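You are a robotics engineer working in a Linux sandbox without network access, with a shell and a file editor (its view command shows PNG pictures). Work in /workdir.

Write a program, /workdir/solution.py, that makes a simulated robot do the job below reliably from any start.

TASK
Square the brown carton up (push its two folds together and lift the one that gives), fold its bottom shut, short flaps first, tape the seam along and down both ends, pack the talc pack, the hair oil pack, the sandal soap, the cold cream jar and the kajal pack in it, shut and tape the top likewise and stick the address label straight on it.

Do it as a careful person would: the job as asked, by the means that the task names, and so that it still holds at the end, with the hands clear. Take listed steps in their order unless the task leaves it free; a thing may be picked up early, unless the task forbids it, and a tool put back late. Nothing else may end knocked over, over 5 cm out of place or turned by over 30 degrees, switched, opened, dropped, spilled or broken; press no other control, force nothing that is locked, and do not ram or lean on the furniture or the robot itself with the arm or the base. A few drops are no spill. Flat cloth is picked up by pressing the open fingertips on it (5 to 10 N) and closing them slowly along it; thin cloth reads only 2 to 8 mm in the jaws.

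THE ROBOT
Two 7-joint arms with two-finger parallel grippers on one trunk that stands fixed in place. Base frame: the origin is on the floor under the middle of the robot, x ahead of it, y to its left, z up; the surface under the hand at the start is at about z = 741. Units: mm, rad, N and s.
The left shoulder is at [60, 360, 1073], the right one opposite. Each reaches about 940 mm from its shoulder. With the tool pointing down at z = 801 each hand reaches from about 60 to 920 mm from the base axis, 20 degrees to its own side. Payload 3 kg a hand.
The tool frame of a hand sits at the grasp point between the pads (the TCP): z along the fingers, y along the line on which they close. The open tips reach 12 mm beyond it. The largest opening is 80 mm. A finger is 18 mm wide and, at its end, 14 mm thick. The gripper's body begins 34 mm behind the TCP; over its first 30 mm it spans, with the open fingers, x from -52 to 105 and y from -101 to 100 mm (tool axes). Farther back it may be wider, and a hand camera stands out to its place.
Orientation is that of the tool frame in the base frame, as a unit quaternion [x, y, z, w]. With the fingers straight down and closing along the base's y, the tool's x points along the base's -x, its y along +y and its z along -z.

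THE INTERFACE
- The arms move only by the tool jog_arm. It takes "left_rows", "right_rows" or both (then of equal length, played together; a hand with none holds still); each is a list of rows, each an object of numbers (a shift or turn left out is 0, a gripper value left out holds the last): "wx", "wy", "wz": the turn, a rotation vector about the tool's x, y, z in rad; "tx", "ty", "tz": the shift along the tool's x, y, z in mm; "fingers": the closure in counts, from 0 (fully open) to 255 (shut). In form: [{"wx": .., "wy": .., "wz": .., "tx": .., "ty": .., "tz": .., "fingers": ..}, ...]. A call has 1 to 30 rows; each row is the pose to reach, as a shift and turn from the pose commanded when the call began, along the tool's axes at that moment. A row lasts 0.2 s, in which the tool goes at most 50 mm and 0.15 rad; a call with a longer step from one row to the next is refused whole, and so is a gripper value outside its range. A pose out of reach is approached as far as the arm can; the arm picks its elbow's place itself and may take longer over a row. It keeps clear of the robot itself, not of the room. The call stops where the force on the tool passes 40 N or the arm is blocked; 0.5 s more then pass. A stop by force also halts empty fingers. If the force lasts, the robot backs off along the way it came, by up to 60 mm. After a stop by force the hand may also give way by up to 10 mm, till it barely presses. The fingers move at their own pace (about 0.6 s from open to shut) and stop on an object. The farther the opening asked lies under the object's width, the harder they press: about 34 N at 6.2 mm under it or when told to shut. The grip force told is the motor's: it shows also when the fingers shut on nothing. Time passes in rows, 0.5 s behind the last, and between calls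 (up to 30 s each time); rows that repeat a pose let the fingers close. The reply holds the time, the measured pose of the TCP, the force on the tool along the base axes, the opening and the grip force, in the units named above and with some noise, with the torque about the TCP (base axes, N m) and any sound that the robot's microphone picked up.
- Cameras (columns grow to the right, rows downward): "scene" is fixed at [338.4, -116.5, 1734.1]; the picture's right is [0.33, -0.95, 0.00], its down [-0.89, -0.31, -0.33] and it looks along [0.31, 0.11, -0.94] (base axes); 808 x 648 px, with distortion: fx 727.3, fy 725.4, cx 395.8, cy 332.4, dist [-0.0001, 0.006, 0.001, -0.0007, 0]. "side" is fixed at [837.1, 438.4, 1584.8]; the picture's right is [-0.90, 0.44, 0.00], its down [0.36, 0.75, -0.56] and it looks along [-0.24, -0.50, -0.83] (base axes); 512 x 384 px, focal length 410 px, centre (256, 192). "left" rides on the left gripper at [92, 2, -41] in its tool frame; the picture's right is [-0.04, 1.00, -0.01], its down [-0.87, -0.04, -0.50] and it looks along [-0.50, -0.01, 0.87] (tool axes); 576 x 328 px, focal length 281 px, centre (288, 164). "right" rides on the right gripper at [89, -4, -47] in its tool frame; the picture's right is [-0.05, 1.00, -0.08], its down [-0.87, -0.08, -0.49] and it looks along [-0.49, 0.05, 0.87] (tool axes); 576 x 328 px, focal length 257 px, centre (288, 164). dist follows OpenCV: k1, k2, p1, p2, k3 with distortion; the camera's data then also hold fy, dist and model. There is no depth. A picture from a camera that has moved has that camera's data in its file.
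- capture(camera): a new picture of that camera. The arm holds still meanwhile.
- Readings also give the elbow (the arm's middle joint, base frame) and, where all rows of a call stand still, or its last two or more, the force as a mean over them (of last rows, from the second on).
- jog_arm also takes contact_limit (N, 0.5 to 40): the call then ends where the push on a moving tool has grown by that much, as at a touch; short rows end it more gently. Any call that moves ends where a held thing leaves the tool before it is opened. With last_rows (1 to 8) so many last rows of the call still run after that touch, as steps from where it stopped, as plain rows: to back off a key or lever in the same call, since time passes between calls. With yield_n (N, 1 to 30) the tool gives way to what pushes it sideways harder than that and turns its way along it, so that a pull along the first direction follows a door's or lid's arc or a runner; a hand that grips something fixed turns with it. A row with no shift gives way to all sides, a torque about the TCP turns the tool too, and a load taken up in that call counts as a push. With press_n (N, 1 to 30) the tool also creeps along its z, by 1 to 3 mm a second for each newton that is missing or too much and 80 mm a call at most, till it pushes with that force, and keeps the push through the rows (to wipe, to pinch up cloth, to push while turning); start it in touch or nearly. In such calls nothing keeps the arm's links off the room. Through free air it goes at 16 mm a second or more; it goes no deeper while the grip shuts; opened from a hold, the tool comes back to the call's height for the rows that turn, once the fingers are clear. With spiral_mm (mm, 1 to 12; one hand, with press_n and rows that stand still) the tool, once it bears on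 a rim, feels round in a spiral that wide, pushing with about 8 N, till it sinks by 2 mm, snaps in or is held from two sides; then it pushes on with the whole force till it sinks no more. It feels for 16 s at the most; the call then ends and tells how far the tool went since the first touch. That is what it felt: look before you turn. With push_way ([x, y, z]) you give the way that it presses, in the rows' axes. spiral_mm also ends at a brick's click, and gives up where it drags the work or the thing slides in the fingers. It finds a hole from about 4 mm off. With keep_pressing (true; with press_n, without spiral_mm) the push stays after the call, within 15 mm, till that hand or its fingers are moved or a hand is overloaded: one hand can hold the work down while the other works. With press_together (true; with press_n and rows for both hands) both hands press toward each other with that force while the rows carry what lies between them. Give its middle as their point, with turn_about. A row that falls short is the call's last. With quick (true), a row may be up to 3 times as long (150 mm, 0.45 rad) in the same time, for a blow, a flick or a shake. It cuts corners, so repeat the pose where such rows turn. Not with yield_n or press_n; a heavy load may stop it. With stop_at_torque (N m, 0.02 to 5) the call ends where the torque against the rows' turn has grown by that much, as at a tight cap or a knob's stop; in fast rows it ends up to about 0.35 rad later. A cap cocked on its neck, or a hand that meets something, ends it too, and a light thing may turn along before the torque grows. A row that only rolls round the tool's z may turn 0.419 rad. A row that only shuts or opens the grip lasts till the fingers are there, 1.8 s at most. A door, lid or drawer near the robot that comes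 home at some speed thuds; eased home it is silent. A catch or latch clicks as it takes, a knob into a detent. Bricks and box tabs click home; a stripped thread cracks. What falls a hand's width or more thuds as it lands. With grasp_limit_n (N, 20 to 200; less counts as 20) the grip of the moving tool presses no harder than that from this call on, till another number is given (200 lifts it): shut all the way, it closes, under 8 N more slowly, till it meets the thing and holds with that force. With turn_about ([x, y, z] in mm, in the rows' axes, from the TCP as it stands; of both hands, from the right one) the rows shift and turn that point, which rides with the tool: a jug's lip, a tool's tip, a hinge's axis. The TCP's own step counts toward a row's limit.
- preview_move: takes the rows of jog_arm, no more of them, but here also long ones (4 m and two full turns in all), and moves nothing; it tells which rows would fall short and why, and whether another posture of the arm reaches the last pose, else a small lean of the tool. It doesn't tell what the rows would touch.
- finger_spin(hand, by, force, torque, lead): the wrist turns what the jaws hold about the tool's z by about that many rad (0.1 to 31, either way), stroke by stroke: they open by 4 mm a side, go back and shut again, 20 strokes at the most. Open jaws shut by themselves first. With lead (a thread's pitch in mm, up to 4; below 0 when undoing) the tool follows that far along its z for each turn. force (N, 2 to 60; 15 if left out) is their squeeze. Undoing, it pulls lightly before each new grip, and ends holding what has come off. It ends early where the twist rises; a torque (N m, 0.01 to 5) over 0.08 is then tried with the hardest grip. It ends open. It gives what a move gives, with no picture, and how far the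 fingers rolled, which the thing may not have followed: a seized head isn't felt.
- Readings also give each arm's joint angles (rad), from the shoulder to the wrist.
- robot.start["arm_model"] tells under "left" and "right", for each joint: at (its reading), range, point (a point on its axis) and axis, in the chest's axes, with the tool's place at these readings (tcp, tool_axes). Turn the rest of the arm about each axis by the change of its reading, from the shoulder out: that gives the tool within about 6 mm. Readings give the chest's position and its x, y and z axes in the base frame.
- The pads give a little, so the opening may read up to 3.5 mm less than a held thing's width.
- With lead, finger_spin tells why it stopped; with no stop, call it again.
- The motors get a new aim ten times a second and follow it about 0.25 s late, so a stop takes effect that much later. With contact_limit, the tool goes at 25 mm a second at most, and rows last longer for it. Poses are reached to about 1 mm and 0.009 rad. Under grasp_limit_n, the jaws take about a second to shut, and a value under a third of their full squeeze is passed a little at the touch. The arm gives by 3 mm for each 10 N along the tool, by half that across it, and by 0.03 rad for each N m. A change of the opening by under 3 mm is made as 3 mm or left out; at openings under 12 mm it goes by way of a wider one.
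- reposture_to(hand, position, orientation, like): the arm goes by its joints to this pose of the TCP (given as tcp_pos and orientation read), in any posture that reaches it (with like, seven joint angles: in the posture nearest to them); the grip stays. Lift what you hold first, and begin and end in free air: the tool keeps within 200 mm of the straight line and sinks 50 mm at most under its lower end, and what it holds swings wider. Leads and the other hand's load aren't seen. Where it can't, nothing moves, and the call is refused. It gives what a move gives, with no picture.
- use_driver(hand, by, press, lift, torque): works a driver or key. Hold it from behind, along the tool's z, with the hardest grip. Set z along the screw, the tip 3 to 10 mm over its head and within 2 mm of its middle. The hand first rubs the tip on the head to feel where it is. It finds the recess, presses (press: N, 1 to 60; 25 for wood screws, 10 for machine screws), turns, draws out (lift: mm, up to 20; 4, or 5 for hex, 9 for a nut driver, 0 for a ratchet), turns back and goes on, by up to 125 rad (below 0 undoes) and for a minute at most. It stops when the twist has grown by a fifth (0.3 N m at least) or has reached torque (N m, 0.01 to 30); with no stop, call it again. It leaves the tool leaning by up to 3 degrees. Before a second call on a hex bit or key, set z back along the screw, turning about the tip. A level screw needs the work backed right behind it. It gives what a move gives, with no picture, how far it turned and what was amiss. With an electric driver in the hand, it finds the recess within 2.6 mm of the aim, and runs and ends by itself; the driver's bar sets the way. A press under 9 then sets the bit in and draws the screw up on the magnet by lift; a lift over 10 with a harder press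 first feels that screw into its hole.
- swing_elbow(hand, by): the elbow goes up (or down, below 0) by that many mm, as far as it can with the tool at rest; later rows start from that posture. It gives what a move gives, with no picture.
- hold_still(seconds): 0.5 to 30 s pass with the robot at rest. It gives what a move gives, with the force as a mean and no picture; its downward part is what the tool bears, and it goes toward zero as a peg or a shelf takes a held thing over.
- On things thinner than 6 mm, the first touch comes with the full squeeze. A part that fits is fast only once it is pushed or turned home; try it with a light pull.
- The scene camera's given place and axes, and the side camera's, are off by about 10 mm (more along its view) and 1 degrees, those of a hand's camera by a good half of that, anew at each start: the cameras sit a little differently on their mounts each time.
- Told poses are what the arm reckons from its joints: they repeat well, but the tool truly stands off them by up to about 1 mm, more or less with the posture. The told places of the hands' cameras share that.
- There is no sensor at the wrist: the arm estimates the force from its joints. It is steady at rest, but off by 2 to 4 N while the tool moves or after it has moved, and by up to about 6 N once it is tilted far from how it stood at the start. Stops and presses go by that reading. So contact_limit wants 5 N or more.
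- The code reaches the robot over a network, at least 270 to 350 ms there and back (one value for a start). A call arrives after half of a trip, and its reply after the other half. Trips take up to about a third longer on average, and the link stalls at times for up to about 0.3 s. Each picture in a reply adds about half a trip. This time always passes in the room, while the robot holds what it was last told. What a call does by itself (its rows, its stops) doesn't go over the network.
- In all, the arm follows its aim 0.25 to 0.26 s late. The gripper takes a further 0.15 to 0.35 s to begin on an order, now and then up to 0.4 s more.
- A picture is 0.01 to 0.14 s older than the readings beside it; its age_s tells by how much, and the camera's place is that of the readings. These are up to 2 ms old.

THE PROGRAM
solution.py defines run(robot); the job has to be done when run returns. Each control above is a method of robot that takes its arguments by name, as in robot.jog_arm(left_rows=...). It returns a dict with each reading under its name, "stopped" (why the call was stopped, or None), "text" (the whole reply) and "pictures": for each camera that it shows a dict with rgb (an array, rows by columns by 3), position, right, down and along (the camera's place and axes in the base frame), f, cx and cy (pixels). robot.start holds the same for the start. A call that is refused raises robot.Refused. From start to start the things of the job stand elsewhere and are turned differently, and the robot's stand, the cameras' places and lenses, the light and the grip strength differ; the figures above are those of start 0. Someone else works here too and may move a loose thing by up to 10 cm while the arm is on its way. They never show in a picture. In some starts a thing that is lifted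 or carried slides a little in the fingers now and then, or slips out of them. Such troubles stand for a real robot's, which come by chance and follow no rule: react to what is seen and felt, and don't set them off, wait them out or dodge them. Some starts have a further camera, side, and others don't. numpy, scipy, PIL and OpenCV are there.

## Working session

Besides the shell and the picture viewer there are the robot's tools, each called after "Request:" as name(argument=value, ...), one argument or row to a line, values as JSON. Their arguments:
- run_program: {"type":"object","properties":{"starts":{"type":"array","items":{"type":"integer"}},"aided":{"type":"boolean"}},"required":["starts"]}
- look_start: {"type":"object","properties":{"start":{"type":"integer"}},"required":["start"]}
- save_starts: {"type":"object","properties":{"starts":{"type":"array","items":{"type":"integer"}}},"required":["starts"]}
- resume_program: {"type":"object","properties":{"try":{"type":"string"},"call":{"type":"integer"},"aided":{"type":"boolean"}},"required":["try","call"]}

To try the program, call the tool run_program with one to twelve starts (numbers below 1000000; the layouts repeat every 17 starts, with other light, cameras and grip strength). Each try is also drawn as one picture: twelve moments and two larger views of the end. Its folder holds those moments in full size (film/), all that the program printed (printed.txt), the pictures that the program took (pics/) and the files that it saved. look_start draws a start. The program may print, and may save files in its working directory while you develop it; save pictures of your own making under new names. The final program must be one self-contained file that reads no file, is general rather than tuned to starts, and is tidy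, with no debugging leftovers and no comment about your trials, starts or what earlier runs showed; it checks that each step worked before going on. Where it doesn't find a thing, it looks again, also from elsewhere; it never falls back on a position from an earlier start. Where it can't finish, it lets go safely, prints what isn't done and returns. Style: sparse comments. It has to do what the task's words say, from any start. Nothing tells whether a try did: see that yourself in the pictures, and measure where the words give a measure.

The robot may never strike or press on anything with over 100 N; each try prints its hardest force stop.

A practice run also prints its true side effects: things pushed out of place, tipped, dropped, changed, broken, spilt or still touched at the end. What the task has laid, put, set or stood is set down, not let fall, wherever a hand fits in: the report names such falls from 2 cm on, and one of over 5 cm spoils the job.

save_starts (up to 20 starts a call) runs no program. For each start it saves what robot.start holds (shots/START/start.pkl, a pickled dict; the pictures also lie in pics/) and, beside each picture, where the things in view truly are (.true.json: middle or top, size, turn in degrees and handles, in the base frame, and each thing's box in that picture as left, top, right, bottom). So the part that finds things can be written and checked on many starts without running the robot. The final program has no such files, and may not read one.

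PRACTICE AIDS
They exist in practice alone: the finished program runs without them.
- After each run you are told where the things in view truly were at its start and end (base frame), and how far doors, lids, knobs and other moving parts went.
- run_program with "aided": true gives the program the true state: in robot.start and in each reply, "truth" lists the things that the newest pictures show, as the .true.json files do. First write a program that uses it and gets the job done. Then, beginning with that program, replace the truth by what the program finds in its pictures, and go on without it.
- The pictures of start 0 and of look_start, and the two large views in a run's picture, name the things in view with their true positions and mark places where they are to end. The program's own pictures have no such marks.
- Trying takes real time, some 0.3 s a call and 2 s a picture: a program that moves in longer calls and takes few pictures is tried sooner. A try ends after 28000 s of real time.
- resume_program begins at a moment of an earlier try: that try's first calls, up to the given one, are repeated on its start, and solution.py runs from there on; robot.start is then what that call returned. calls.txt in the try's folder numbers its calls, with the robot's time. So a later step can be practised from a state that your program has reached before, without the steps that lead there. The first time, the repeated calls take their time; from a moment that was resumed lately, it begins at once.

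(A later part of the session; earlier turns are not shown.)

```bash
cd /workdir; cat src/c_cam.py src/d_shapes.py
```

```text
# ---------------------------------------------------------------- pictures
# A colour is log(red / green) + 1j * log(blue / green), counted from the table's.

TALC, OIL, SOAP, JAR, KAJAL = GOODS = ("talc pack", "hair oil pack", "sandal soap", "cold cream jar", "kajal pack")
COLOURS = {TALC: 0.35 + 0.26j, OIL: -0.36 - 0.26j, SOAP: 0.14 - 0.82j, JAR: -0.4 + 0.66j, "card": 0.17 - 0.21j, "red": 0.85 + 0.14j}


def colour_of(log):
    return log[..., 0] - log[..., 1] + 1j * (log[..., 2] - log[..., 1])


class View:
    def __init__(self, picture, hand):
        self.hand, self.rgb = hand, np.ascontiguousarray(picture["rgb"], np.uint8)
        axes = np.column_stack([picture["right"], picture["down"], picture["along"]])
        self.T = pose(picture["position"], Rotation.from_matrix(axes).as_matrix())
        self.f, self.c = picture["f"], np.array([picture["cx"], picture["cy"]]) - 0.5
        self.log = np.log(cv2.GaussianBlur(self.rgb.astype(np.float32), (0, 0), 0.9) + 3)
        self.clear, self.colours = np.ones(self.rgb.shape[:2], bool), COLOURS

    def project(self, points):
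        q = apply(inv(self.T), points)
        return np.clip(q[..., :2] / np.maximum(q[..., 2:], 1.0) * self.f + self.c, -2e4, 2e4)

    def rays(self, pixels):
        """In the camera's axes."""
        return np.column_stack([(pixels - self.c) / self.f, np.ones(len(pixels))])

    def cover(self, parts, grown=0):
        mask = np.zeros(self.clear.shape, np.uint8)
        for part in parts:
            cv2.fillConvexPoly(mask, cv2.convexHull(np.int32(16 * self.project(part))), 1, shift=4)
        return cv2.dilate(mask, np.ones((2 * grown + 1,) * 2)) if grown else mask

    def likeness(self, kind, ignored=()):
        """For each pixel, from 0 to 1, how much it looks like that; nan where it can't tell."""
        colour, light = colour_of(self.log), self.log.max(-1)
        if kind in COLOURS:
            q = colour / self.colours[kind]
            like = np.minimum(1.2 * q.real - 1.3 * np.maximum(abs(q.imag) - 0.15, 0), 3 * (light + 2))
            if kind == TALC:
                like = np.minimum(like, 4.3 - 2 * q.real)
        elif kind == "table":
            like = np.minimum((0.17 - abs(colour)) / 0.12, (light + 0.9) / 0.4)
        elif kind == "label":
            like = np.exp(self.log.min(-1)) / 1.7
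        else:
            around = np.minimum(cv2.morphologyEx(light, cv2.MORPH_CLOSE, np.ones((81, 81))), 0.15)
            like = np.minimum((0.76 - np.exp(light - around)) / 0.48, (0.55 - abs(colour + 0.1j)) / 0.25)
        like = np.clip(like, 0, 1).astype(np.float32)
        like[~self.clear | (self.cover(ignored, 2) > 0)] = np.nan
        return like


def sample(image, pixels):
    return cv2.remap(image, pixels.astype(np.float32), None, cv2.INTER_LINEAR, borderValue=(np.nan,) * 4)


def meet(A, d, B, e):
    """For rays of two cameras: where they pass each other, by what angle they miss, and the sine between them."""
    d, e = (np.einsum("...ij,...j->...i", T[..., :3, :3], v) for T, v in ((A, d), (B, e)))
    base, across = B[..., :3, 3] - A[..., :3, 3], np.cross(d, e)
    sine = np.linalg.norm(across, axis=-1) + 1e-9
    a, b, miss = (np.sum(v * across, -1) / sine ** 2 for v in (np.cross(base, e), np.cross(base, d), base * sine[:, None]))
    return A[..., :3, 3] + a[:, None] * d, miss / (np.hypot(a, b) + 1e-9), sine


def calibrate(views):
    """How each hand's camera sits off its told place, from marks that two pictures share."""
    marks, pairs, rays = [], [], []
    for view in views:
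        grey = cv2.cvtColor(view.rgb, cv2.COLOR_RGB2GRAY)
        points, looks = cv2.SIFT_create(contrastThreshold=0.02, enable_precise_upscale=True).detectAndCompute(
            cv2.convertScaleAbs(grey, alpha=150 / np.percentile(grey, 75)), view.clear.astype(np.uint8))
        marks.append((view.rays(np.array([p.pt for p in points])), np.sqrt(looks / looks.sum(1, keepdims=True))))
    for i, j in combinations(range(len(views)), 2):
        alike = [m for m, second in cv2.BFMatcher().knnMatch(marks[i][1], marks[j][1], 2) if m.distance < 0.8 * second.distance]
        d, e = marks[i][0][[m.queryIdx for m in alike]], marks[j][0][[m.trainIdx for m in alike]]
        point, miss, sine = meet(views[i].T, d, views[j].T, e)
        good = (abs(miss) < 0.06) & (abs(point[:, 2] - TABLE - 100) < 150) & (abs(point[:, 0] - 875) < 425) & (sine > 0.1)
        if good.sum() >= 5:
            pairs += [(i, j)] * good.sum()
            rays += list(np.stack([d[good], e[good]], 1))
    if len(pairs) < 60:
        raise Failed("the hands' cameras show too little to be calibrated")
    pairs, rays = np.array(pairs), np.array(rays)

    def offsets(x):
        return {hand: pose(5 * p[:3], Rotation.from_rotvec(0.01 * p[3:]).as_matrix()) for hand, p in zip(HANDS, x.reshape(2, 6))}

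    def misses(x, kept):
        off = offsets(x)
        T = np.array([view.T @ off[view.hand] for view in views])[pairs[kept]]
        return np.r_[270 * meet(T[:, 0], rays[kept, 0], T[:, 1], rays[kept, 1])[1], 0.3 * x]

    x, kept = np.zeros(12), slice(None)
    for scale in (4, 1, 0.5):
        x = least_squares(misses, x, args=(kept,), loss="cauchy", f_scale=scale).x
        kept = abs(misses(x, slice(None))[:-12]) < 4 * scale
    return offsets(x)


class Fit:
    """Fits a shape's outline to pictures. Its numbers are x, y, z, yaw and what the shape takes to give its convex parts."""

    def __init__(self, views, kind, shape, ignored=()):
        self.shape = shape
        self.seen = [(view, view.likeness(kind, ignored)) for view in views]
        self.gains = [np.nan_to_num(like - 0.5) for _, like in self.seen]

    def parts(self, numbers):
        T = flat_pose(*numbers[:4])
        return [apply(T, part) for part in self.shape(*numbers[4:])]

    def plan(self, points, unseen=0.0):
        likes = np.array([sample(like, view.project(points)) for view, like in self.seen]) - unseen
        return np.nansum(likes, 0) / (np.isfinite(likes).sum(0) + 0.5) + unseen

    def covered(self, numbers):
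        parts = self.parts(numbers)
        return sum(gain[view.cover(parts).view(bool)].sum() for (view, _), gain in zip(self.seen, self.gains))

    def climb(self, guess, spread, scales=(0.6, 0.3, 0.12)):
        def score(x):
            return self.covered(guess + x * spread) - 5 * len(self.seen) * (x[2] ** 2 + np.sum(x[4:] ** 2))

        x = np.zeros(len(guess))
        best = score(x)
        for scale in scales:
            for _ in range(4):
                before = best
                for k, sign in product(np.flatnonzero(spread), (1, -1)):
                    step = sign * scale * np.eye(len(x))[k]
                    while (trial := score(x + step)) > best + 0.5:
                        x, best = x + step, trial
                if best == before:
                    break
        return guess + x * spread

    def rim(self, view, parts):
        """Points on the outline, as weights of the parts' corners, and the way out at each."""
        corners = np.eye(sum(map(len, parts)))
        weights, normals, first = [], [], 0
        for part in parts:
            pixels = view.project(part)
            hull = cv2.convexHull(pixels.astype(np.float32), returnPoints=False)[:, 0]
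            for a, b in zip(hull, np.roll(hull, -1)):
                dx, dy = pixels[b] - pixels[a] + 1e-9
                n = int(np.clip(np.hypot(dx, dy) / 3, 1, 40))
                t = (np.arange(n)[:, None] + 0.5) / n
                weights.append((1 - t) * corners[first + a] + t * corners[first + b])
                normals += [unit((dy, -dx))] * n
            first += len(part)
        weights, normals = np.vstack(weights), np.array(normals)
        beyond = view.project(weights @ np.vstack(parts))[:, None] + normals[:, None] * np.array([[2.5], [5]])
        free = sample(view.cover(parts).astype(np.float32), beyond).max(1) < 0.3
        return weights[free], normals[free]

    def edges(self, view, like, parts, reach):
        weights, normals = self.rim(view, parts)
        if not len(weights):
            return view, weights, normals, np.zeros(0), np.zeros(0)
        pixels, steps = view.project(weights @ np.vstack(parts)), np.arange(-reach - 1.5, reach + 1.6, 0.5)
        profile = sample(like, pixels[:, None] + normals[:, None] * steps[:, None])
        shown = np.isfinite(profile).all(1)
        fall, steps = profile[shown, :-6] - profile[shown, 6:], steps[3:-3]
        peak = steps[(fall * (1 - 0.3 * (steps / reach) ** 2)).argmax(1)]
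        crest = np.maximum(fall, 1e-6) ** 4 * (abs(steps - peak[:, None]) < 2.1)
        at = np.sum(pixels * normals, 1)[shown] + crest @ steps / crest.sum(1)
        return view, weights[shown], normals[shown], at, np.clip(fall.max(1) / 0.25 - 0.4, 0, 1)

    def refine(self, numbers, guess, spread):
        """The numbers that put the outline on the pictures' edges, and the share of it that lies on one."""
        free = np.flatnonzero(spread)
        numbers = numbers.copy()

        def misses(numbers):
            corners = np.vstack(self.parts(numbers))
            return np.concatenate([np.sum(view.project(w @ corners) * n, 1) - at for view, w, n, at, _ in found])

        for reach in (7, 5, 3, 3):
            found = [self.edges(view, like, self.parts(numbers), reach) for view, like in self.seen]
            strength = np.concatenate([f[-1] for f in found])
            for _ in range(4):
                miss = misses(numbers)
                J = np.column_stack([misses(numbers + 0.1 * np.eye(len(numbers))[k]) - miss for k in free]) * spread[free] / 0.1
                weight = strength / (3 + len(miss) / 50) / (1 + (3 * miss / reach) ** 2)
                pull = J.T @ (weight * miss) + (numbers - guess)[free] / spread[free]
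                numbers[free] -= spread[free] * np.linalg.solve(J.T * weight @ J + np.eye(len(free)), pull)
        return numbers, strength @ (abs(misses(numbers)) < 1.7) / max(len(strength), 25)

    def best(self, guesses, spread, tried=1):
        spread, fits = np.array(spread, float), []
        for guess in sorted(np.array(guesses, float), key=self.covered)[-tried:]:
            rough = self.climb(guess, spread)
            guess[[0, 1, 3]] = rough[[0, 1, 3]]
            fits.append(self.refine(rough, guess, spread))
        return max(fits, key=lambda fit: fit[1])


# ---------------------------------------------------------------- shapes

def lattice(xs, ys, zs, pitch=13.0):
    axes = [np.linspace(a, b, int(np.ceil(abs(b - a) / pitch)) + 1) for a, b in (xs, ys, zs)]
    return np.stack(np.meshgrid(*axes), -1).reshape(-1, 3)


HAND = np.vstack([lattice((-18, 18), (-101, 101), (-34, -100), 19), lattice((80, 105), (-14, 14), (-41, -80), 28),
                  lattice((-52, -30), (-21, 21), (-40, -82), 22), lattice((-45, 45), (-88, 45), (-105, -260), 45)])
FINGER = np.array([(x, y, z) for x in (-9, 0, 9) for y, z in ((0, 12), (14, 12), (18, -2), (22, -16), (26, -30))], float)
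WRIST = lattice((-55, 55), (-55, 55), (-60, 0), 37)


def finger(side, opening):
    return (FINGER + opening / 2 * EY) * (1, side, 1)


def outline(chain, T, opening, sides=(1, -1)):
    """Points on a hand and its wrist."""
    return np.vstack([apply(T, np.vstack([HAND] + [finger(s, opening) for s in sides])), chain.wrist(T) + WRIST])


class Block:
    """Something on the table: a frame under its middle, x along its length, and its size."""

    def __init__(self, T, size):
        self.T, self.size = T, np.array(size, float)

    def distance(self, points):
        p = np.abs(apply(inv(self.T), points)) - self.size * (0.5, 0.5, 1)
        return np.linalg.norm(np.maximum(p, 0), axis=-1) + np.minimum(p.max(-1), 0)

    def grown(self, by):
        return Block(self.T, self.size + (2 * by, 2 * by, 0))

    def footprint(self):
        x, y = self.size[:2] / 2
        return apply(self.T, lattice((-x, x), (-y, y), (0, 0)))


def clearance(points, blocks):
    return min((b.distance(points).min() for b in blocks), default=np.inf)
```

```bash
cd /workdir; cat src/h_eyes.py src/i_job.py
```

```text
# ---------------------------------------------------------------- seeing

SIZES = {TALC: (105, 52, 30), OIL: (108, 36, 36), SOAP: (78, 50, 27), JAR: (50, 50, 34), KAJAL: (85, 24, 20)}
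FEEDER_TOP = 75.0
SURVEY = {"left": ((660, 230, 0, 38), (660, -10, -10, 38), (690, 300, -90, 55), (640, -60, -70, 55), (600, 150, 180, 0)),
          "right": ((660, -620, 0, 38), (660, -300, 0, 38), (660, -20, 5, 38), (640, -150, 80, 55), (690, -450, 90, 55),
                    (620, -520, 180, 0))}


def cuboid(xs, ys, zs):
    return np.array(list(product(*[v if np.ndim(v) else (-v, v) for v in (xs, ys, zs)])), float)


def drum(x, y, radius, zs):
    return np.array([(x + radius * cos(a), y + radius * sin(a), z) for a in range(0, 360, 15) for z in zs])


def pack_shape(length, width, height):
    return [cuboid(length / 2, width / 2, (0, height))]


def lid_shape(_, width, height):
    return [drum(0, 0, width / 2, (0.68 * height, height))]


def label_shape(wider):
    return [cuboid(57 + wider, 38 + wider, (0,))]


def gun_shape(wider):
    return [cuboid((-60 - wider, 68 + wider), 11 + wider, (16.5, 41.5)), drum(130, 26, 36 + wider, (53.5,))]


def flat_shape(wider):
    boards = ((124, -182, 38, 9), (120, 30, 182, 5), (124, -32, 182, 0), (120, -182, -30, 3), (46, -185, 0, 7), (46, -9, 185, 2))
    return [cuboid(x + wider, (right - wider, left + wider), (z, z + 4)) for x, right, left, z in boards]


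def lying_shape(angle):
    lean = np.array([EX, EY, (0, -cos(angle), sin(angle))])
    return [np.vstack([cuboid(124, END - 7, SIDE), cuboid(120, END, SIDE - 7)]) @ lean + SIDE * sin(angle) * EZ]


def standing_shape(top, shear, *flaps):
    """The flaps' angles go round from the one at +x, a long one."""
    parts = [np.vstack([cuboid(SIDE, END - 5, (0, top - 2)), cuboid(SIDE - 5, END, (4, top - 6))])]
    for k, angle in enumerate(flaps):
        half, width, crease = (END, SIDE, top - 6) if k % 2 else (SIDE, END, top - 2)
        parts.append(apply(flat_pose(0, 0, crease, 90 * k) @ pose((half - 2, 0, 0), rot(EY, -angle)), cuboid(2, width - 7, (0, FLAP))))
    return [part + part[:, :1] * sin(shear) * EY for part in parts]


def corners(block):
    return apply(block.T, pack_shape(*block.size)[0])


def place_of(T):
    return (*T[:3, 3], heading(T[:, 0]))


def peaks(image, count):
    tops = np.argwhere(image == ndimage.maximum_filter(image, 15))
    return sorted(map(tuple, tops), key=image.__getitem__, reverse=True)[:count]


class Eyes:
    """Finds things with the hands' cameras and keeps where they are."""

    def __init__(self, arms):
        self.arms, self.table = arms, TABLE
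        self.goods, self.fixed = {}, {}
        self.offset, self.tone = dict.fromkeys(HANDS, np.eye(4)), dict.fromkeys(HANDS, 0.0)
        self.colours = {hand: dict(COLOURS) for hand in HANDS}
        self.rim = self.top = None

    def snap(self, hand):
        arms = self.arms
        view = View(arms.call("capture", camera=hand)["pictures"][hand], hand)
        view.T, view.log, view.colours = view.T @ self.offset[hand], view.log - self.tone[hand], self.colours[hand]
        fingers = [apply(arms.measured(hand), finger(side, arms.width(hand))) for side in (1, -1)]
        view.clear = view.cover(fingers, 14) == 0
        return view

    def look(self, hand, target, distance, R=DOWN):
        """A picture from above and that far off, with the hand tilted from R about its y."""
        arms = self.arms
        ahead = unit(np.cross(R[:, 1], EZ))
        side = np.sign(ahead @ R @ (-0.5, 0, 0.87))
        shoulder = arms.chain[hand].shoulder[:2]
        out = (target - side * distance * ahead)[:2] - shoulder
        T = pose((*(shoulder + out * min(1, 660 / np.linalg.norm(out))), arms.high + 30), aim(-EZ, -ahead))
        for _ in range(4):
            x, y, z = apply(inv(T), target) - (90, 0, -44)
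            T = T @ pose(R=rot(EY, deg(np.arctan2(x, z)) + 30) @ rot(EX, -0.2 * deg(np.arctan2(y, z))))
        arms.bring(hand, [T], 80)
        return self.snap(hand)

    def overview(self, hand, x, y, yaw, lean):
        self.arms.bring(hand, [flat_pose(x, y, self.arms.high, yaw) @ pose(R=rot(EY, -lean) @ aim(-EZ, EX))], 80)
        return self.snap(hand)

    def look_round(self, aside=0):
        views = []
        self.arms.rest("right")
        for hand, stops in SURVEY.items():
            views += [self.overview(hand, x - aside / 2, y + aside, yaw, lean) for x, y, yaw, lean in stops]
            self.arms.rest(hand)
        return views

    def grid(self, height):
        return np.stack(np.meshgrid(np.arange(430, 1000, 4), np.arange(-960, 540, 4), self.table + height, indexing="ij"), -1)[:, :, 0]

    def adjust(self, views):
        """Calibrates the cameras' places and colours, and finds the table's top."""
        offset = calibrate(views)
        for hand in HANDS:
            own = [view for view in views if view.hand == hand]
            colours = np.vstack([sample(view.log, view.project(self.grid(0)[40:115, 45:315])).reshape(-1, 3) for view in own])
            colours = colours[colours.max(1) > np.nanmedian(colours[:, 1]) - 0.6]
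            warmth = colours[:, 0] - colours[:, 2]
            tone = np.median(colours[abs(warmth - np.percentile(warmth, 35)) < 0.08], 0)
            self.offset[hand], self.tone[hand] = self.offset[hand] @ offset[hand], self.tone[hand] + tone
            for view in own:
                view.T, view.log = view.T @ offset[hand], view.log - tone
        patches = ndimage.label(ndimage.binary_opening(Fit(views, "table", None).plan(self.grid(0)) > 0.5, iterations=3))[0]
        top = patches == np.bincount(patches[patches > 0]).argmax()
        self.rim = cv2.convexHull(self.grid(0)[top][:, :2].astype(np.float32))
        self.top = cv2.fillConvexPoly(np.zeros(top.shape), cv2.convexHull(np.argwhere(top)[:, ::-1]), 1)

    def on_table(self, points, margin=12):
        return all(cv2.pointPolygonTest(self.rim, (float(p[0]), float(p[1])), True) > margin for p in points)

    def others(self, name):
        blocks = {**{n: [b] for n, b in self.goods.items()}, **self.fixed}
        return [corners(b) for n in blocks if n != name for b in blocks[n]]

    def spots(self, fit, height, radius, count=2):
        grid = self.grid(height)
        plan = fit.plan(grid) * self.top
        stands_out = ndimage.gaussian_filter(plan, radius / 4) - 0.5 * ndimage.gaussian_filter(plan, radius / 2)
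        return [grid[spot][:2] for spot in peaks(stands_out, count)]

    def accept(self, what, fits, least):
        numbers, quality = max(fits, key=lambda fit: fit[1])
        if quality < least:
            raise Unseen(f"the {what} isn't seen")
        return flat_pose(*numbers[:4]), numbers[4:]

    def find_label(self, views, near=None):
        """The label on its feeder; without near, also the table's height, from the feeder's."""
        fit, grid = Fit(views, "label", label_shape), self.grid(FEEDER_TOP)
        plan, nearby = fit.plan(grid, 0.6), lattice((-100, 100), (-100, 100), (0, 0), 4)
        matches, yaws = [], range(-40, 41, 5)
        for yaw in yaws:
            x, y, _ = (nearby @ rot(EZ, yaw)).T
            label = (abs(x) < 55) & (abs(y) < 36)
            frame = (abs(x - 26) < 54) & (abs(y) < 54) & ((x > 59) | (abs(y) > 40))
            matches.append(cv2.filter2D(np.log(plan + 0.1), -1, (label / label.sum() - frame / frame.sum()).reshape(51, 51).T))
        matches = np.array(matches) * self.top
        guesses = [np.array([*grid[spot], yaws[matches[:, spot[0], spot[1]].argmax()], 0.4]) for spot in peaks(matches.max(0), 4)]
        spread = np.array([10, 10, 8 * (near is None), 8, 0.7])
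        L = self.accept("address label", [fit.refine(guess, guess, spread) for guess in guesses], 0.5)[0]
        self.table = L[2, 3] - FEEDER_TOP
        self.fixed["feeder"] = [Block(L @ pose((26, 0, -FEEDER_TOP)), (118, 120, FEEDER_TOP)),
                                Block(L @ pose((0, 0, -FEEDER_TOP)), (118, 80, FEEDER_TOP + 2))]
        return L

    def find_gun(self, views):
        fit = Fit(views, "red", gun_shape, self.others("gun"))
        fits = [fit.best([(*(hub - rot(EZ, yaw)[:2, :2] @ (130, 26)), self.table, yaw, 0) for yaw in range(0, 360, 4)], (6, 6, 0, 3, 0.7))
                for hub in self.spots(fit, 53, 25)]
        G = self.accept("tape gun", fits, 0.6)[0] @ pose((0, 0, HANDLE_Z))
        self.fixed["gun"] = gun_blocks(G)
        return G

    def find_flat(self, views):
        fit = Fit(views, "card", flat_shape, self.others("carton"))
        guesses = [(*spot, self.table, yaw, 0) for spot in self.spots(fit, 8, 90) for yaw in range(-60, 61, 10)]
        F = self.accept("flat carton", [fit.best(guesses, (20, 20, 0, 6, 0.7))], 0.5)[0]
        self.fixed["carton"] = [Block(F, (252, 374, 14))]
        return F

    def find_good(self, name, views, near=None):
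        """Near where it was and as large, or else anywhere on the table, lying on either long face."""
        fit, boxy = Fit(views, name, pack_shape if name != JAR else lid_shape, self.others(name)), name != JAR
        length, width, height = SIZES[name]
        if near:
            fits = [fit.best([(*place_of(near.T), *near.size)], (10, 10, 0, 12 * boxy, boxy, 1, 0.5))]
        else:
            fits = [fit.best([(*spot, self.table, yaw, *size) for yaw in range(0, 1 + 160 * boxy, 20)],
                             (8, 8, 0, 12 * boxy, *(0.06 * np.multiply(size, (boxy, 1, 1)))))
                    for spot in self.spots(fit, 0.7 * height, width / 2.5)
                    for size in [(length, width, height), (length, height, width)][:1 + (name in (TALC, SOAP))]]
        T, size = self.accept(name, fits, 0.55)
        self.goods[name] = Block(T, size if boxy else size[[1, 1, 2]])
        return self.goods[name]

    def survey(self, aside):
        views = self.look_round(aside)
        self.adjust(views)
        self.goods.clear()
        self.fixed.clear()
        found = self.find_label(views), self.find_gun(views)
        for name in GOODS:
            self.find_good(name, views)
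        F = self.find_flat(views)
        for hand in HANDS:
            card = apply(F, lattice((-100, 100), (-160, 160), (9, 9)))[None]
            logs = np.hstack([sample(view.log, view.project(card)) for view in views if view.hand == hand])
            self.colours[hand]["card"] = colour_of(np.nanmedian(logs[0], 0))
        return (*found, F)

    def insist(self, find, views):
        try:
            return find(views)
        except Unseen:
            return find(self.look_round())

    def good(self, name, hand):
        try:
            return self.find_good(name, [self.snap(hand)], self.goods[name])
        except Unseen:
            return self.find_good(name, self.look_round())

    def flat(self, near):
        return self.insist(self.find_flat, [self.look("right", near[:3, 3], 70)])

    def gun(self, near):
        return self.insist(self.find_gun, [self.look("right", apply(near, (60, 10, 0)), 50)])

    def label(self, near):
        x, y = near[:2, 3]
        return self.insist(lambda views: self.find_label(views, near), [self.overview("left", x - 150, y, heading(near[:, 0]), 45)])

    def carton(self, views, near, shape, measures, spread, hidden=()):
        """The carton's frame and measures; it is looked for within a hand's width of near."""
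        fit = Fit(views, "card", shape, self.others("carton") + list(hidden))
        fits = [fit.best([(*place_of(near), *measures)], (15, 15, 0, 6, *spread))]
        if fits[0][1] < 0.7:
            tries = product((-80, -40, 0, 40, 80), (-80, -40, 0, 40, 80), range(-60, 61, 20))
            fits.append(fit.best([(*place_of(near @ flat_pose(x, y, 0, yaw)), *measures) for x, y, yaw in tries], (15, 15, 0, 6, *spread), 4))
        return self.accept("carton", fits, 0.5)


# ---------------------------------------------------------------- the job

def label_hold(frame, x, z, tilt):
    return frame @ pose((x, 0, z), rot(EY, tilt) @ aim(EX, EY)) @ pose((0, 0, -12))


class Job:
    def __init__(self, robot):
        self.arms = Arms(robot)
        self.eyes = Eyes(self.arms)
        self.carton, self.gun, self.goods = (part(self.arms, self.eyes) for part in (Carton, Gun, Goods))
        self.label = self.bench = None
        self.attempt = 0

    def turned(self, yaw):
        """The carton's place when its seam points at the robot."""
        x, y, z = self.bench[:3, 3]
        return flat_pose(x - 15, y, z, yaw)

    def survey(self):
        eyes = self.eyes
        self.label, self.gun.G, self.carton.K = eyes.survey(30 * self.attempt)
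        self.gun.home, self.arms.high = self.gun.G, eyes.table + 315
        y = next((y for y in range(-280, -200, 5) if eyes.on_table([(790, y - 410)], 35)), -200)
        x = next((x for x in range(660, 685, 5) if eyes.on_table([(x, y)], 105)), 685)
        self.bench = flat_pose(x, y, eyes.table, 8)

    def park_gun(self):
        self.gun.shift(flat_pose(650, self.bench[1, 3] - 410, self.eyes.table + HANDLE_Z, 5))

    def square(self):
        carton, bench = self.carton, self.bench
        flat = bench @ pose((0, -40, 0))
        room = [Block(bench, (270, 500, 100))] + self.goods.plan.foresee(carton_blocks(bench))
        self.goods.make_room([Block(blend(carton.K, flat, s), (256, 378, 14)) for s in np.linspace(0.15, 1, 7)], room)
        self.arms.rest("left")
        carton.drag(flat)
        self.goods.make_room(room, [])
        self.arms.rest("left")
        carton.drag(flat)
        carton.square(bench @ pose((0, -120, 0)))
        if carton.see_lying() < 55:
            raise Failed("the carton's walls don't stay up")

    def stand(self):
        self.carton.stand(self.bench)
        self.carton.see()

    def shut(self):
        self.carton.shut()
        self.carton.see()
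        if min(self.carton.flaps[::2]) < 30:
            raise Failed("the long flaps don't stay folded")

    def tape(self):
        carton = self.carton
        carton.slide(self.turned(82))
        carton.see()
        self.gun.tape(carton.K @ pose((0, 0, carton.top)))
        carton.flaps = np.full(4, 90.0)
        carton.see(camera=-EZ)
        if min(carton.flaps[::2]) < 75:
            raise Failed("the tape doesn't hold the flaps")

    def turn_over(self):
        self.carton.turn_over(self.turned(92))
        self.carton.see()

    def spread_long(self):
        self.carton.spread(short=False)
        self.carton.see(camera=-EZ)

    def swing(self):
        self.arms.rest("left")
        self.carton.swing(self.bench)
        self.carton.see(camera=-EZ)

    def spread_short(self):
        self.carton.spread(short=True)
        self.carton.see(camera=-EZ)

    def pack(self, name):
        self.goods.plan.later = self.goods.plan
        if name == SOAP:
            self.goods.widen(self.carton.K)
        self.goods.pack(name, self.carton, *BEDS[name])

    def unspread(self):
        for side, bend in ((1, 47), (-1, 42)):
            self.carton.see(["right"], -EZ)
            self.carton.unspread(side, self.bench, bend)
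        self.carton.see()

    def stick_label(self):
        arms, carton = self.arms, self.carton
        L = self.label = self.eyes.label(self.label)
        peel = [label_hold(L, x, z, 33) for x, z in ((-80, 4), (-45, 4), (-43, 10), (-41, 22), (-45, 45), (-70, 80), (-90, 130))]
        arms.bring("left", peel, 24)
        arms.go({"left": peel[0]}, step=25)
        arms.go({"left": peel[1]}, step=5)
        arms.grip("left", 0, grasp_limit_n=20)
        arms.go({"left": peel[2:]}, step=6)
        carton.see(["right"])
        arms.rest("right")
        goal = carton.K @ flat_pose(33, 0, UPRIGHT, -90)
        lay = [label_hold(goal, *p) for p in ((-15, 110, 35), (-14, 76, 35), (-15, 68, 36), (-22, 56, 42), (-29, 42, 50), (-34, 28, 57),
                                              (-35, 24, 58), (-50, 24, 58), (-75, 24, 58))]
        arms.bring("left", lay, step=25, turn=0.08)
        arms.go({"left": lay[0]}, step=20)
        arms.go({"left": lay[1:7]}, step=3, turn=0.04)
        arms.grip("left", 16)
        arms.go({"left": lay[7:]}, step=4)
        arms.go({"left": shifted(lay[-1], 60 * EZ)}, step=15)
        self.label = goal

    def smooth_label(self):
        arms = self.arms
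        guess = np.array([*place_of(self.label), 0.4])
        fit = Fit([self.eyes.look("left", self.label[:3, 3], 60, rot(EZ, guess[3]) @ DOWN)], "label", label_shape)
        fits = [fit.refine(guess + (x, y, 0, 0, 0), guess, np.array([20, 20, 0, 10, 0.7])) for x, y in product((-9, 0, 9), repeat=2)]
        L = self.eyes.accept("label on the carton", fits, 0.6)[0]
        presses = [L @ pose((x, 0, 12), DOWN) for x in (0, 22, 44, -22, -44)]
        arms.bring("left", presses, 30)
        for press in presses:
            arms.go({"left": shifted(press, 8 * EZ)}, step=25)
            arms.move({"left": shifted(press, -9 * EZ)}, step=3, contact_limit=7)
            arms.go({"left": shifted(press, 8 * EZ)})

    def put_gun_back(self):
        self.arms.rest("left")
        self.gun.shift(self.gun.home)
        self.arms.rest("right")

    def steps(self):
        packing = [(f"pack the {name}", lambda name=name: self.pack(name)) for name in GOODS]
        return [("look over the table", self.survey), ("lay the tape gun aside", self.park_gun),
                ("square the carton up", self.square), ("stand it bottom up", self.stand), ("fold the bottom shut", self.shut),
                ("tape the bottom", self.tape), ("turn the carton over", self.turn_over),
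                ("spread the long flaps", self.spread_long), ("turn the carton round", self.swing),
                ("spread the short flaps", self.spread_short), *packing, ("raise the long flaps", self.unspread),
                ("fold the top shut", self.shut), ("tape the top", self.tape), ("stick the label on", self.stick_label),
                ("press the label down", self.smooth_label), ("put the tape gun back", self.put_gun_back)]
```

```bash
cd /workdir; cat src/f_tape.py src/g_goods.py
```

```text
# ---------------------------------------------------------------- the tape gun
# Its frame lies in the middle of the handle, x toward the head, z up as it lies.

HANDLE_Z = 29.0
ROLLER = pose((234, -32, 0))
TAPING_GRIP = pose((43, 0, 0), rot(EY, 9) @ DOWN)


def gun_blocks(G):
    parts = (((7, 0), (132, 26, 44)), ((133, 26), (110, 110, 60)), ((210, -20), (76, 54, 58)))
    return [Block(G @ pose((*at, -HANDLE_Z)), size) for at, size in parts]


class Gun:
    def __init__(self, arms, eyes):
        self.arms, self.eyes = arms, eyes
        self.G = self.home = None

    def take(self, grip, then):
        arms = self.arms
        self.G = G = self.eyes.gun(self.G)
        arms.bring("right", [G @ grip] + then, 50)
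        arms.go({"right": shifted(G @ grip, 45 * EZ)})
        arms.go({"right": G @ grip}, step=5, contact_limit=12)
        if not 17 < arms.grip("right", 0, grasp_limit_n=200) < 27:
            raise Failed("the tape gun's handle isn't in the jaws")

    def lay(self, grip, goal):
        arms = self.arms
        arms.go({"right": shifted(goal @ grip, 22 * EZ)}, step=22, turn=0.08)
        arms.move({"right": goal @ grip}, step=4, contact_limit=9)
        arms.grip("right", 55)
        arms.go({"right": shifted(goal @ grip, 70 * EZ)}, step=25)
        self.G, self.eyes.fixed["gun"] = goal, gun_blocks(goal)

    def shift(self, goal):
        grip = pose((45, 0, -3), rot(EX, -8) @ aim(-EZ, -EX))
        self.take(grip, [goal @ grip])
        self.arms.go({"right": shifted(self.G @ grip, 22 * EZ)}, step=10)
        self.lay(grip, goal)

    def tape(self, K):
        """One strip: up the right end, along the seam and down the left end. K lies on the carton's top."""
        arms, park = self.arms, self.G

        def roller(y, z, angle):
            x = -cos(angle) * EY - sin(angle) * EZ
            return K @ pose((0, y, z), np.column_stack([x, np.cross(-EX, x), -EX])) @ inv(ROLLER) @ TAPING_GRIP

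        def straddle(z):
            return K @ pose((0, 68, z), rot(EZ, -15) @ rot(EX, 48) @ aim(-EY, -EZ)) @ pose((-9, 0, -12))

        def anchor(z):
            return K @ pose((62, 0, z), rot(EZ, -90) @ rot(EX, 48) @ aim(-EY, -EZ)) @ pose((-9, 0, -12))

        rips = 0

        def roll(*places):
            nonlocal rips
            arms.heard = []
            arms.go({"right": [roller(*p) for p in places]}, step=6, turn=0.06)
            rips += arms.heard.count("rip")

        def stick(place, stations, depth, deepest, more):
            """Rolls from station to station, pressing deeper wherever no tape is heard to come off."""
            for station in stations:
                before = rips
                roll(place(station, depth))
                while rips == before and depth < deepest:
                    depth += more
                    roll(place(station, depth))
                print(f" {station:.0f}:{depth:.1f}:{rips}", end="")
            return depth

        def hold(place):
            free = arms.force("left")[2]
            arms.go({"left": place(-8)}, step=6)
            push = arms.force("left")[2] - free
            arms.go({"left": place(-8 - np.clip(24 - push, 0, 18) / 1.7)}, step=3); print("   hold", push, arms.force("left"))

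        stroke = [roller(-145, -45, 95), roller(-END, 12, 95), roller(END, 12, 65), roller(126, -45, 28)]
        self.take(TAPING_GRIP, [])
        arms.bring("left", [straddle(0), anchor(0)], 80)
        arms.go({"left": straddle(75)})
        hold(straddle)
        arms.bring("right", [roller(-145, 30, 92)] + stroke, step=25, turn=0.08)
        arms.go({"right": stroke[0]}, step=20)
        depth = stick(lambda z, d: (-126 + d, z, 95), (-44, -28, -9), 1, 12, 1.5)
        roll((-126 + depth, -2, 95), (-123, 7, 95), (-120, 11, 95), (-END, 14, 95))
        top = lambda y, d: (y, 12 - d, np.interp(y, (0, 100), (95, 70)))
        stations = np.linspace(-105, 105, 12)
        depth = stick(top, stations[:4], -1, 8, 0.8)
        arms.go({"left": [straddle(25), anchor(25)]}, step=20)
        hold(anchor)
        stick(top, stations[4:], depth, 8, 0.8)
        roll((END, 13, 58), (122, 10, 46), (126, 3, 36))
        depth = stick(lambda z, d: (126 - d, z, 28), (-9, -27, -43), 1, 12, 1.5)
        for angle in (34, 39, 44, 49, 54, 59):
            roll((126 - depth, -46, angle)); print(" cut", angle, end="")
            if "snap" in arms.heard:
                break
        arms.go({"right": [roller(150, -50, 60), roller(150, 70, 70)]}, step=12)
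        arms.go({"left": anchor(60)}, step=15)
        arms.bring("right", [park @ TAPING_GRIP], step=25, turn=0.08)
        self.lay(TAPING_GRIP, park)
        return rips


# ---------------------------------------------------------------- the goods

BEDS = {TALC: ((8, -36, 58), -20), OIL: ((8, 33, 62), 18), SOAP: ((8, 5, 47), 0), JAR: ((10, 6, 66), 2), KAJAL: ((8, -53, 74), -22)}
PACKING = [(22, 0)]
SHIFTING = [(0, 0), (16, 0), (32, 0), (44, 0), (0, 13), (0, -13), (24, 13), (24, -13)]
FARTHEST = 880.0


def hold_on(size, yaw, lean, roll=0):
    """The tool in a thing's frame, closing across it and leaning back from the camera's side."""
    height = max(size[2] - 2 - 6 * bool(roll), 17.0 + (size[1] / 2 + 22) * abs(sin(roll)))
    ahead = max(lean - 22, 0) / 2 * (size[0] > 1.2 * size[1])
    return flat_pose(0, 0, 0, yaw) @ pose((ahead, 0, height), rot(EX, roll) @ rot(EY, -lean) @ aim(-EZ, EX))


class Planner:
    """Finds how a hand gets at a good among the other loose and the fixed things."""

    def __init__(self, arms, on_table, loose, fixed):
        self.arms, self.on_table, self.loose, self.fixed = arms, on_table, loose, fixed
        self.later = self

    def foresee(self, carton):
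        """Plans with the carton as it will stand, and returns room round the goods that it would shut off."""
        self.later, room = Planner(self.arms, self.on_table, self.loose, {**self.fixed, "carton": carton}), []
        for name, thing in self.loose.items():
            alone = Planner(self.arms, self.on_table, {name: thing}, self.later.fixed)
            beyond = np.linalg.norm((thing.T[:3, 3] - self.arms.chain["left"].shoulder)[:2]) > 872 and thing.T[1, 3] < 70
            if beyond and not alone.holds(name, thing.T, HANDS, SHIFTING, 9):
                room.append(Block(pose(thing.T[:3, 3] - 80 * EY), (120, 200, 100)))
        return room

    def others(self, name):
        return [b for n, b in self.loose.items() if n != name] + sum(self.fixed.values(), [])

    def holds(self, name, T, hands, slants, slack=0.0):
        """The hands and holds that reach the thing within slack of T and keep clear of all else, the easiest first."""
        size, others, found = self.loose[name].size, [b.grown(slack) for b in self.others(name)], []
        for hand, (lean, roll), yaw in product(hands, slants, range(0, 360, 20 if name == JAR else 180)):
            chain, tool = self.arms.chain[hand], T @ hold_on(size, yaw, lean, roll)
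            if chain.span(tool) < 702 - 1.5 * slack:
                room = clearance(outline(chain, tool, size[1] + 16), others)
                if room >= 3:
                    cost = max(chain.span(tool), 620) / 10 + lean / 10 + abs(roll) / 3 - min(room, 15)
                    found.append((cost, hand, (yaw, lean, roll)))
        return [f[1:] for f in sorted(found)]

    def packing_hold(self, name, T, slack=0.0):
        holds = (hold_on(self.loose[name].size, *how) for _, how in self.holds(name, T, ["right"], PACKING, slack))
        return next((hold for hold in holds if self.arms.reaches("right", [T @ hold], 0.05 + slack / 60)), None)

    def spots(self, name, barred, apart):
        """Free places for the thing, the nearest first."""
        thing, others = self.loose[name], self.others(name)
        places = sorted(product(range(520, 880, 20), range(-100, 400, 20)), key=lambda p: np.hypot(*(p - thing.T[:2, 3])))
        for (x, y), yaw in product(places, (0,) if name == JAR else (25, 0, 45, -25, -60)):
            spot = Block(flat_pose(x, y, thing.T[2, 3], yaw), thing.size)
            points = spot.footprint()
            if (points[:, 0].max() < FARTHEST and self.on_table(points) and clearance(points, barred) > 12
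                    and clearance(points, others) > apart):
                yield spot.T

    def shift(self, name, barred):
        """A hand, its holds and a place; unless it only has to leave the barred room, one that it can be packed from."""
        thing, others = self.loose[name], self.others(name)
        holds = [(hand, hold_on(thing.size, *how), hold_on(thing.size, *how[:2]))
                 for hand, how in self.holds(name, thing.T, HANDS, SHIFTING)[:8]]
        holds = [h for h in holds if self.arms.reaches(h[0], [thing.T @ h[1]])]
        for choosy, apart in product((True, False) if barred else (True,), (30, 12) if holds else ()):
            for spot in self.spots(name, barred, apart):
                if choosy and self.later.packing_hold(name, spot, 5) is None:
                    continue
                turns = [spot @ flat_pose(0, 0, 0, yaw) for yaw in range(0, 360, 30 if name == JAR else 180)]
                for (hand, hold, down), T in product(holds, sorted(turns, key=lambda T: gap(T, thing.T)[1])):
                    chain = self.arms.chain[hand]
                    if (chain.span(T @ down) < 685 and clearance(outline(chain, T @ down, thing.size[1] + 16), others) > 7
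                            and gap(T, thing.T)[1] < 2.6 and self.arms.reaches(hand, [thing.T @ hold, T @ down])):
                        return hand, hold, down, T
        return None

    def touches(self, name):
        """Hands, poses and openings that put one pad's edge on the thing's top; a bare fingertip's edge has no grip."""
        thing, found = self.loose[name], []
        for roll, yaw, side, lean, within in product((14, 21, 28), range(0, 360, 15), (1, -1), (0, 10, -10), (24, 17, 11)):
            opening = min(40.0, (thing.size[2] - 4) / sin(roll) - 18)
            edge = min(thing.size[:2] / 2 / (np.abs(rot(EZ, yaw * (name != JAR))[:2, 0]) + 1e-6))
            hold = (flat_pose(0, 0, thing.size[2], yaw) @ pose((edge - within, 0, 0), rot(EY, roll) @ aim(-EZ, side * EY))
                    @ pose(R=rot(EY, lean)) @ pose((8 * np.sign(lean), side * opening / 2, -12)))
            for hand, chain in self.arms.chain.items():
                if chain.span(thing.T @ hold) < 704:
                    rest = outline(chain, thing.T @ hold, opening, [side])
                    room = min(clearance(rest, self.others(name) + [thing]), rest[:, 2].min() - thing.T[2, 3])
                    if room > 3:
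                        found.append((roll / 4 + abs(lean) / 4 - within / 2 - min(room, 8), yaw, hand, hold, opening))
        return [f[1:] for f in sorted(found, key=lambda f: f[0])]

    def draw(self, name):
        """A touch, and a place that it draws the thing to and where that can be gripped."""
        thing, others, touches = self.loose[name], self.others(name), self.touches(name)
        near, far = min(clearance(thing.footprint(), others), 9) - 1, max(thing.footprint()[:, 0].max(), FARTHEST)
        for grips in ((["right"], PACKING), (HANDS, SHIFTING[:3]), (HANDS, SHIFTING)):
            for distance, course in product(range(20, 170, 15), range(0, 360, 15)):
                way = [shifted(thing.T, d * rot(EZ, course)[:, 0]) for d in np.linspace(0, distance, 6)]
                swept = [Block(T, thing.size).footprint() for T in way]
                if (swept[-1][:, 0].max() > far or clearance(np.vstack(swept), others) < near
                        or not self.on_table(way[-1][None, :3, 3]) or not self.holds(name, way[-1], *grips, 9)):
                    continue
                for yaw, hand, hold, opening in touches:
                    if (abs(wrap(heading(thing.T[:, 0]) + yaw - course)) < 50
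                            and all(clearance(outline(self.arms.chain[hand], T @ hold, opening), others) > 3 for T in way)
                            and self.arms.reaches(hand, [way[0] @ hold, way[-1] @ hold])):
                        return hand, hold, opening, way[-1]
        return None


class Goods:
    def __init__(self, arms, eyes):
        self.arms, self.eyes, self.loose = arms, eyes, eyes.goods
        self.plan = Planner(arms, eyes.on_table, eyes.goods, eyes.fixed)

    def hover(self, name, hand, hold, then, opening):
        """Looks at the thing from just before that hold; False if it isn't where it was."""
        arms, was = self.arms, self.loose[name]
        arms.rest(HANDS[hand == "left"])
        before = was.T @ pose((0, 0, 60)) @ hold @ pose((0, 0, -60))
        arms.bring(hand, [before, was.T @ hold] + then, opening)
        arms.go({hand: before})
        moved, turned = gap(was.T, self.eyes.good(name, hand).T)
        return moved < 8 and turned < 0.15

    def pick(self, name, hand, hold, then):
        arms = self.arms
        if not self.hover(name, hand, hold, then, self.loose[name].size[1] + 16):
            return False
        thing = self.loose[name]
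        arms.go({hand: shifted(thing.T @ hold, 45 * EZ)}, step=25)
        if not arms.move({hand: thing.T @ hold}, step=5, contact_limit=8):
            if abs(arms.grip(hand, 0, grasp_limit_n=20) - thing.size[1] + 1) < 6:
                arms.move({hand: shifted(thing.T @ hold, 12 * EZ)}, step=3, holding=True)
                if arms.width(hand) > 10:
                    return True
        arms.grip(hand, thing.size[1] + 16)
        return False

    def shift(self, name, hand, hold, down, spot):
        arms = self.arms
        if self.pick(name, hand, hold, [spot @ down]):
            thing = self.loose[name]
            for height in range(12, 220, 14):
                way = [shifted(blend(thing.T, spot, s), height * EZ) for s in np.linspace(0, 1, 16)]
                swept = [outline(arms.chain[hand], T @ H, thing.size[1]) for T in way for H in (hold, down)]
                if clearance(np.vstack(swept + [Block(T, thing.size).footprint() for T in way]), self.plan.others(name)) > 10:
                    break
            arms.go({hand: [way[0] @ hold, way[-1] @ down, shifted(spot @ down, 14 * EZ)]}, step=20, turn=0.09)
            arms.move({hand: spot @ down}, step=3, contact_limit=7)
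            arms.grip(hand, thing.size[1] + 16)
            arms.go({hand: shifted(spot @ down, 60 * EZ)}, step=20)
            self.loose[name] = Block(spot, thing.size)

    def draw(self, name, hand, hold, opening, spot):
        arms = self.arms
        if self.hover(name, hand, hold, [spot @ hold], opening):
            thing = self.loose[name]
            arms.go({hand: shifted(thing.T @ hold, 30 * EZ)}, step=20)
            arms.move({hand: shifted(thing.T @ hold, -5 * EZ)}, step=2, contact_limit=5)
            arms.move({hand: shifted(arms.cmd[hand], spot[:3, 3] - thing.T[:3, 3])}, step=5, press_n=6,
                      push_way=(-arms.cmd[hand][2, :3]).tolist()); print('   drawn to', spot[:2, 3])
            arms.go({hand: shifted(arms.cmd[hand], 60 * EZ) @ pose((0, 0, -60))}, step=20)
            self.loose[name] = Block(spot, thing.size)
            self.eyes.good(name, hand)

    def move(self, name, barred):
        plan = self.plan.shift(name, barred)
        if plan:
            self.shift(name, *plan)
        elif not self.plan.holds(name, self.loose[name].T, HANDS, SHIFTING[:1], 9):
            plan = self.plan.draw(name)
            if plan:
                self.draw(name, *plan)
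        return bool(plan)

    def ease(self, name, barred):
        """One step toward having the thing where it is wanted: moves it, or else a neighbour."""
        thing = self.loose[name]
        if self.move(name, barred):
            return
        around = Block(pose(thing.T[:3, 3] - 50 * EX), (300, 230, 100))
        for other in sorted(set(self.loose) - {name}, key=lambda n: gap(self.loose[n].T, thing.T)[0]):
            if clearance(self.loose[other].footprint(), [around]) < 0 and self.move(other, barred + [around]):
                return
        raise Failed(f"no hand gets at the {name}")

    def make_room(self, zone, barred):
        for _ in range(14):
            inside = [n for n, b in self.loose.items() if clearance(b.footprint(), zone) < 0]
            if not inside:
                return
            self.ease(max(inside, key=lambda n: bool(self.plan.holds(n, self.loose[n].T, HANDS, SHIFTING))), zone + barred)
        raise Failed("the goods can't be moved off the place for the carton")

    def pack(self, name, carton, place, roll):
        """Lays the thing across the carton; the hand, which barely fits, rolls to reach toward an end."""
        arms = self.arms
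        inside = pose(place, rot(EX, roll) @ rot(EY, -PACKING[0][0]) @ aim(-EZ, EX))
        for _ in range(9):
            hold = self.plan.packing_hold(name, self.loose[name].T)
            if hold is None:
                self.ease(name, [])
            elif self.pick(name, "right", hold, []):
                thing = self.loose.pop(name)
                arms.bring("right", [carton.K @ inside], step=22, turn=0.09)
                arms.go({"right": shifted(carton.K @ inside, 170 * EZ)}, step=22)
                held = Block(arms.cmd["right"] @ inv(hold), thing.size).grown(4)
                carton.locate([self.eyes.snap("right")], [corners(held)])
                K, goal = carton.K, carton.K @ inside
                arms.go({"right": shifted(goal, 85 * EZ)}, step=22)
                why = arms.move({"right": goal}, step=5, contact_limit=12); print('   placed', name, bool(why), gap(arms.cmd['right'], goal)[0], arms.force('right'), arms.joints('right'))
                arms.grip("right", arms.width("right") + 8)
                arms.go({"right": shifted(arms.cmd["right"], 14 * K[:3, :3] @ rot(EX, roll)[:, 2])}, step=4)
                arms.go({"right": shifted(arms.cmd["right"], 170 * EZ)}, step=20)
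                return thing
        raise Failed(f"the {name} can't be picked up")

    def widen(self, K):
        """Opens the fingers between the packs, to make a bed for the next."""
        arms = self.arms
        low = K @ pose((8, 5, 47), rot(EY, -22) @ aim(-EZ, EX))
        arms.go({"right": [shifted(low, 150 * EZ), shifted(low, 90 * EZ)]}, step=25, opening=0)
        why = arms.move({"right": low}, step=5, contact_limit=12); print('   widen', bool(why))
        arms.go({"right": [arms.cmd["right"]] * 12}, opening=np.linspace(15, 68, 12))
        arms.grip("right", 55)
        arms.go({"right": shifted(low, 180 * EZ)}, step=20)
```

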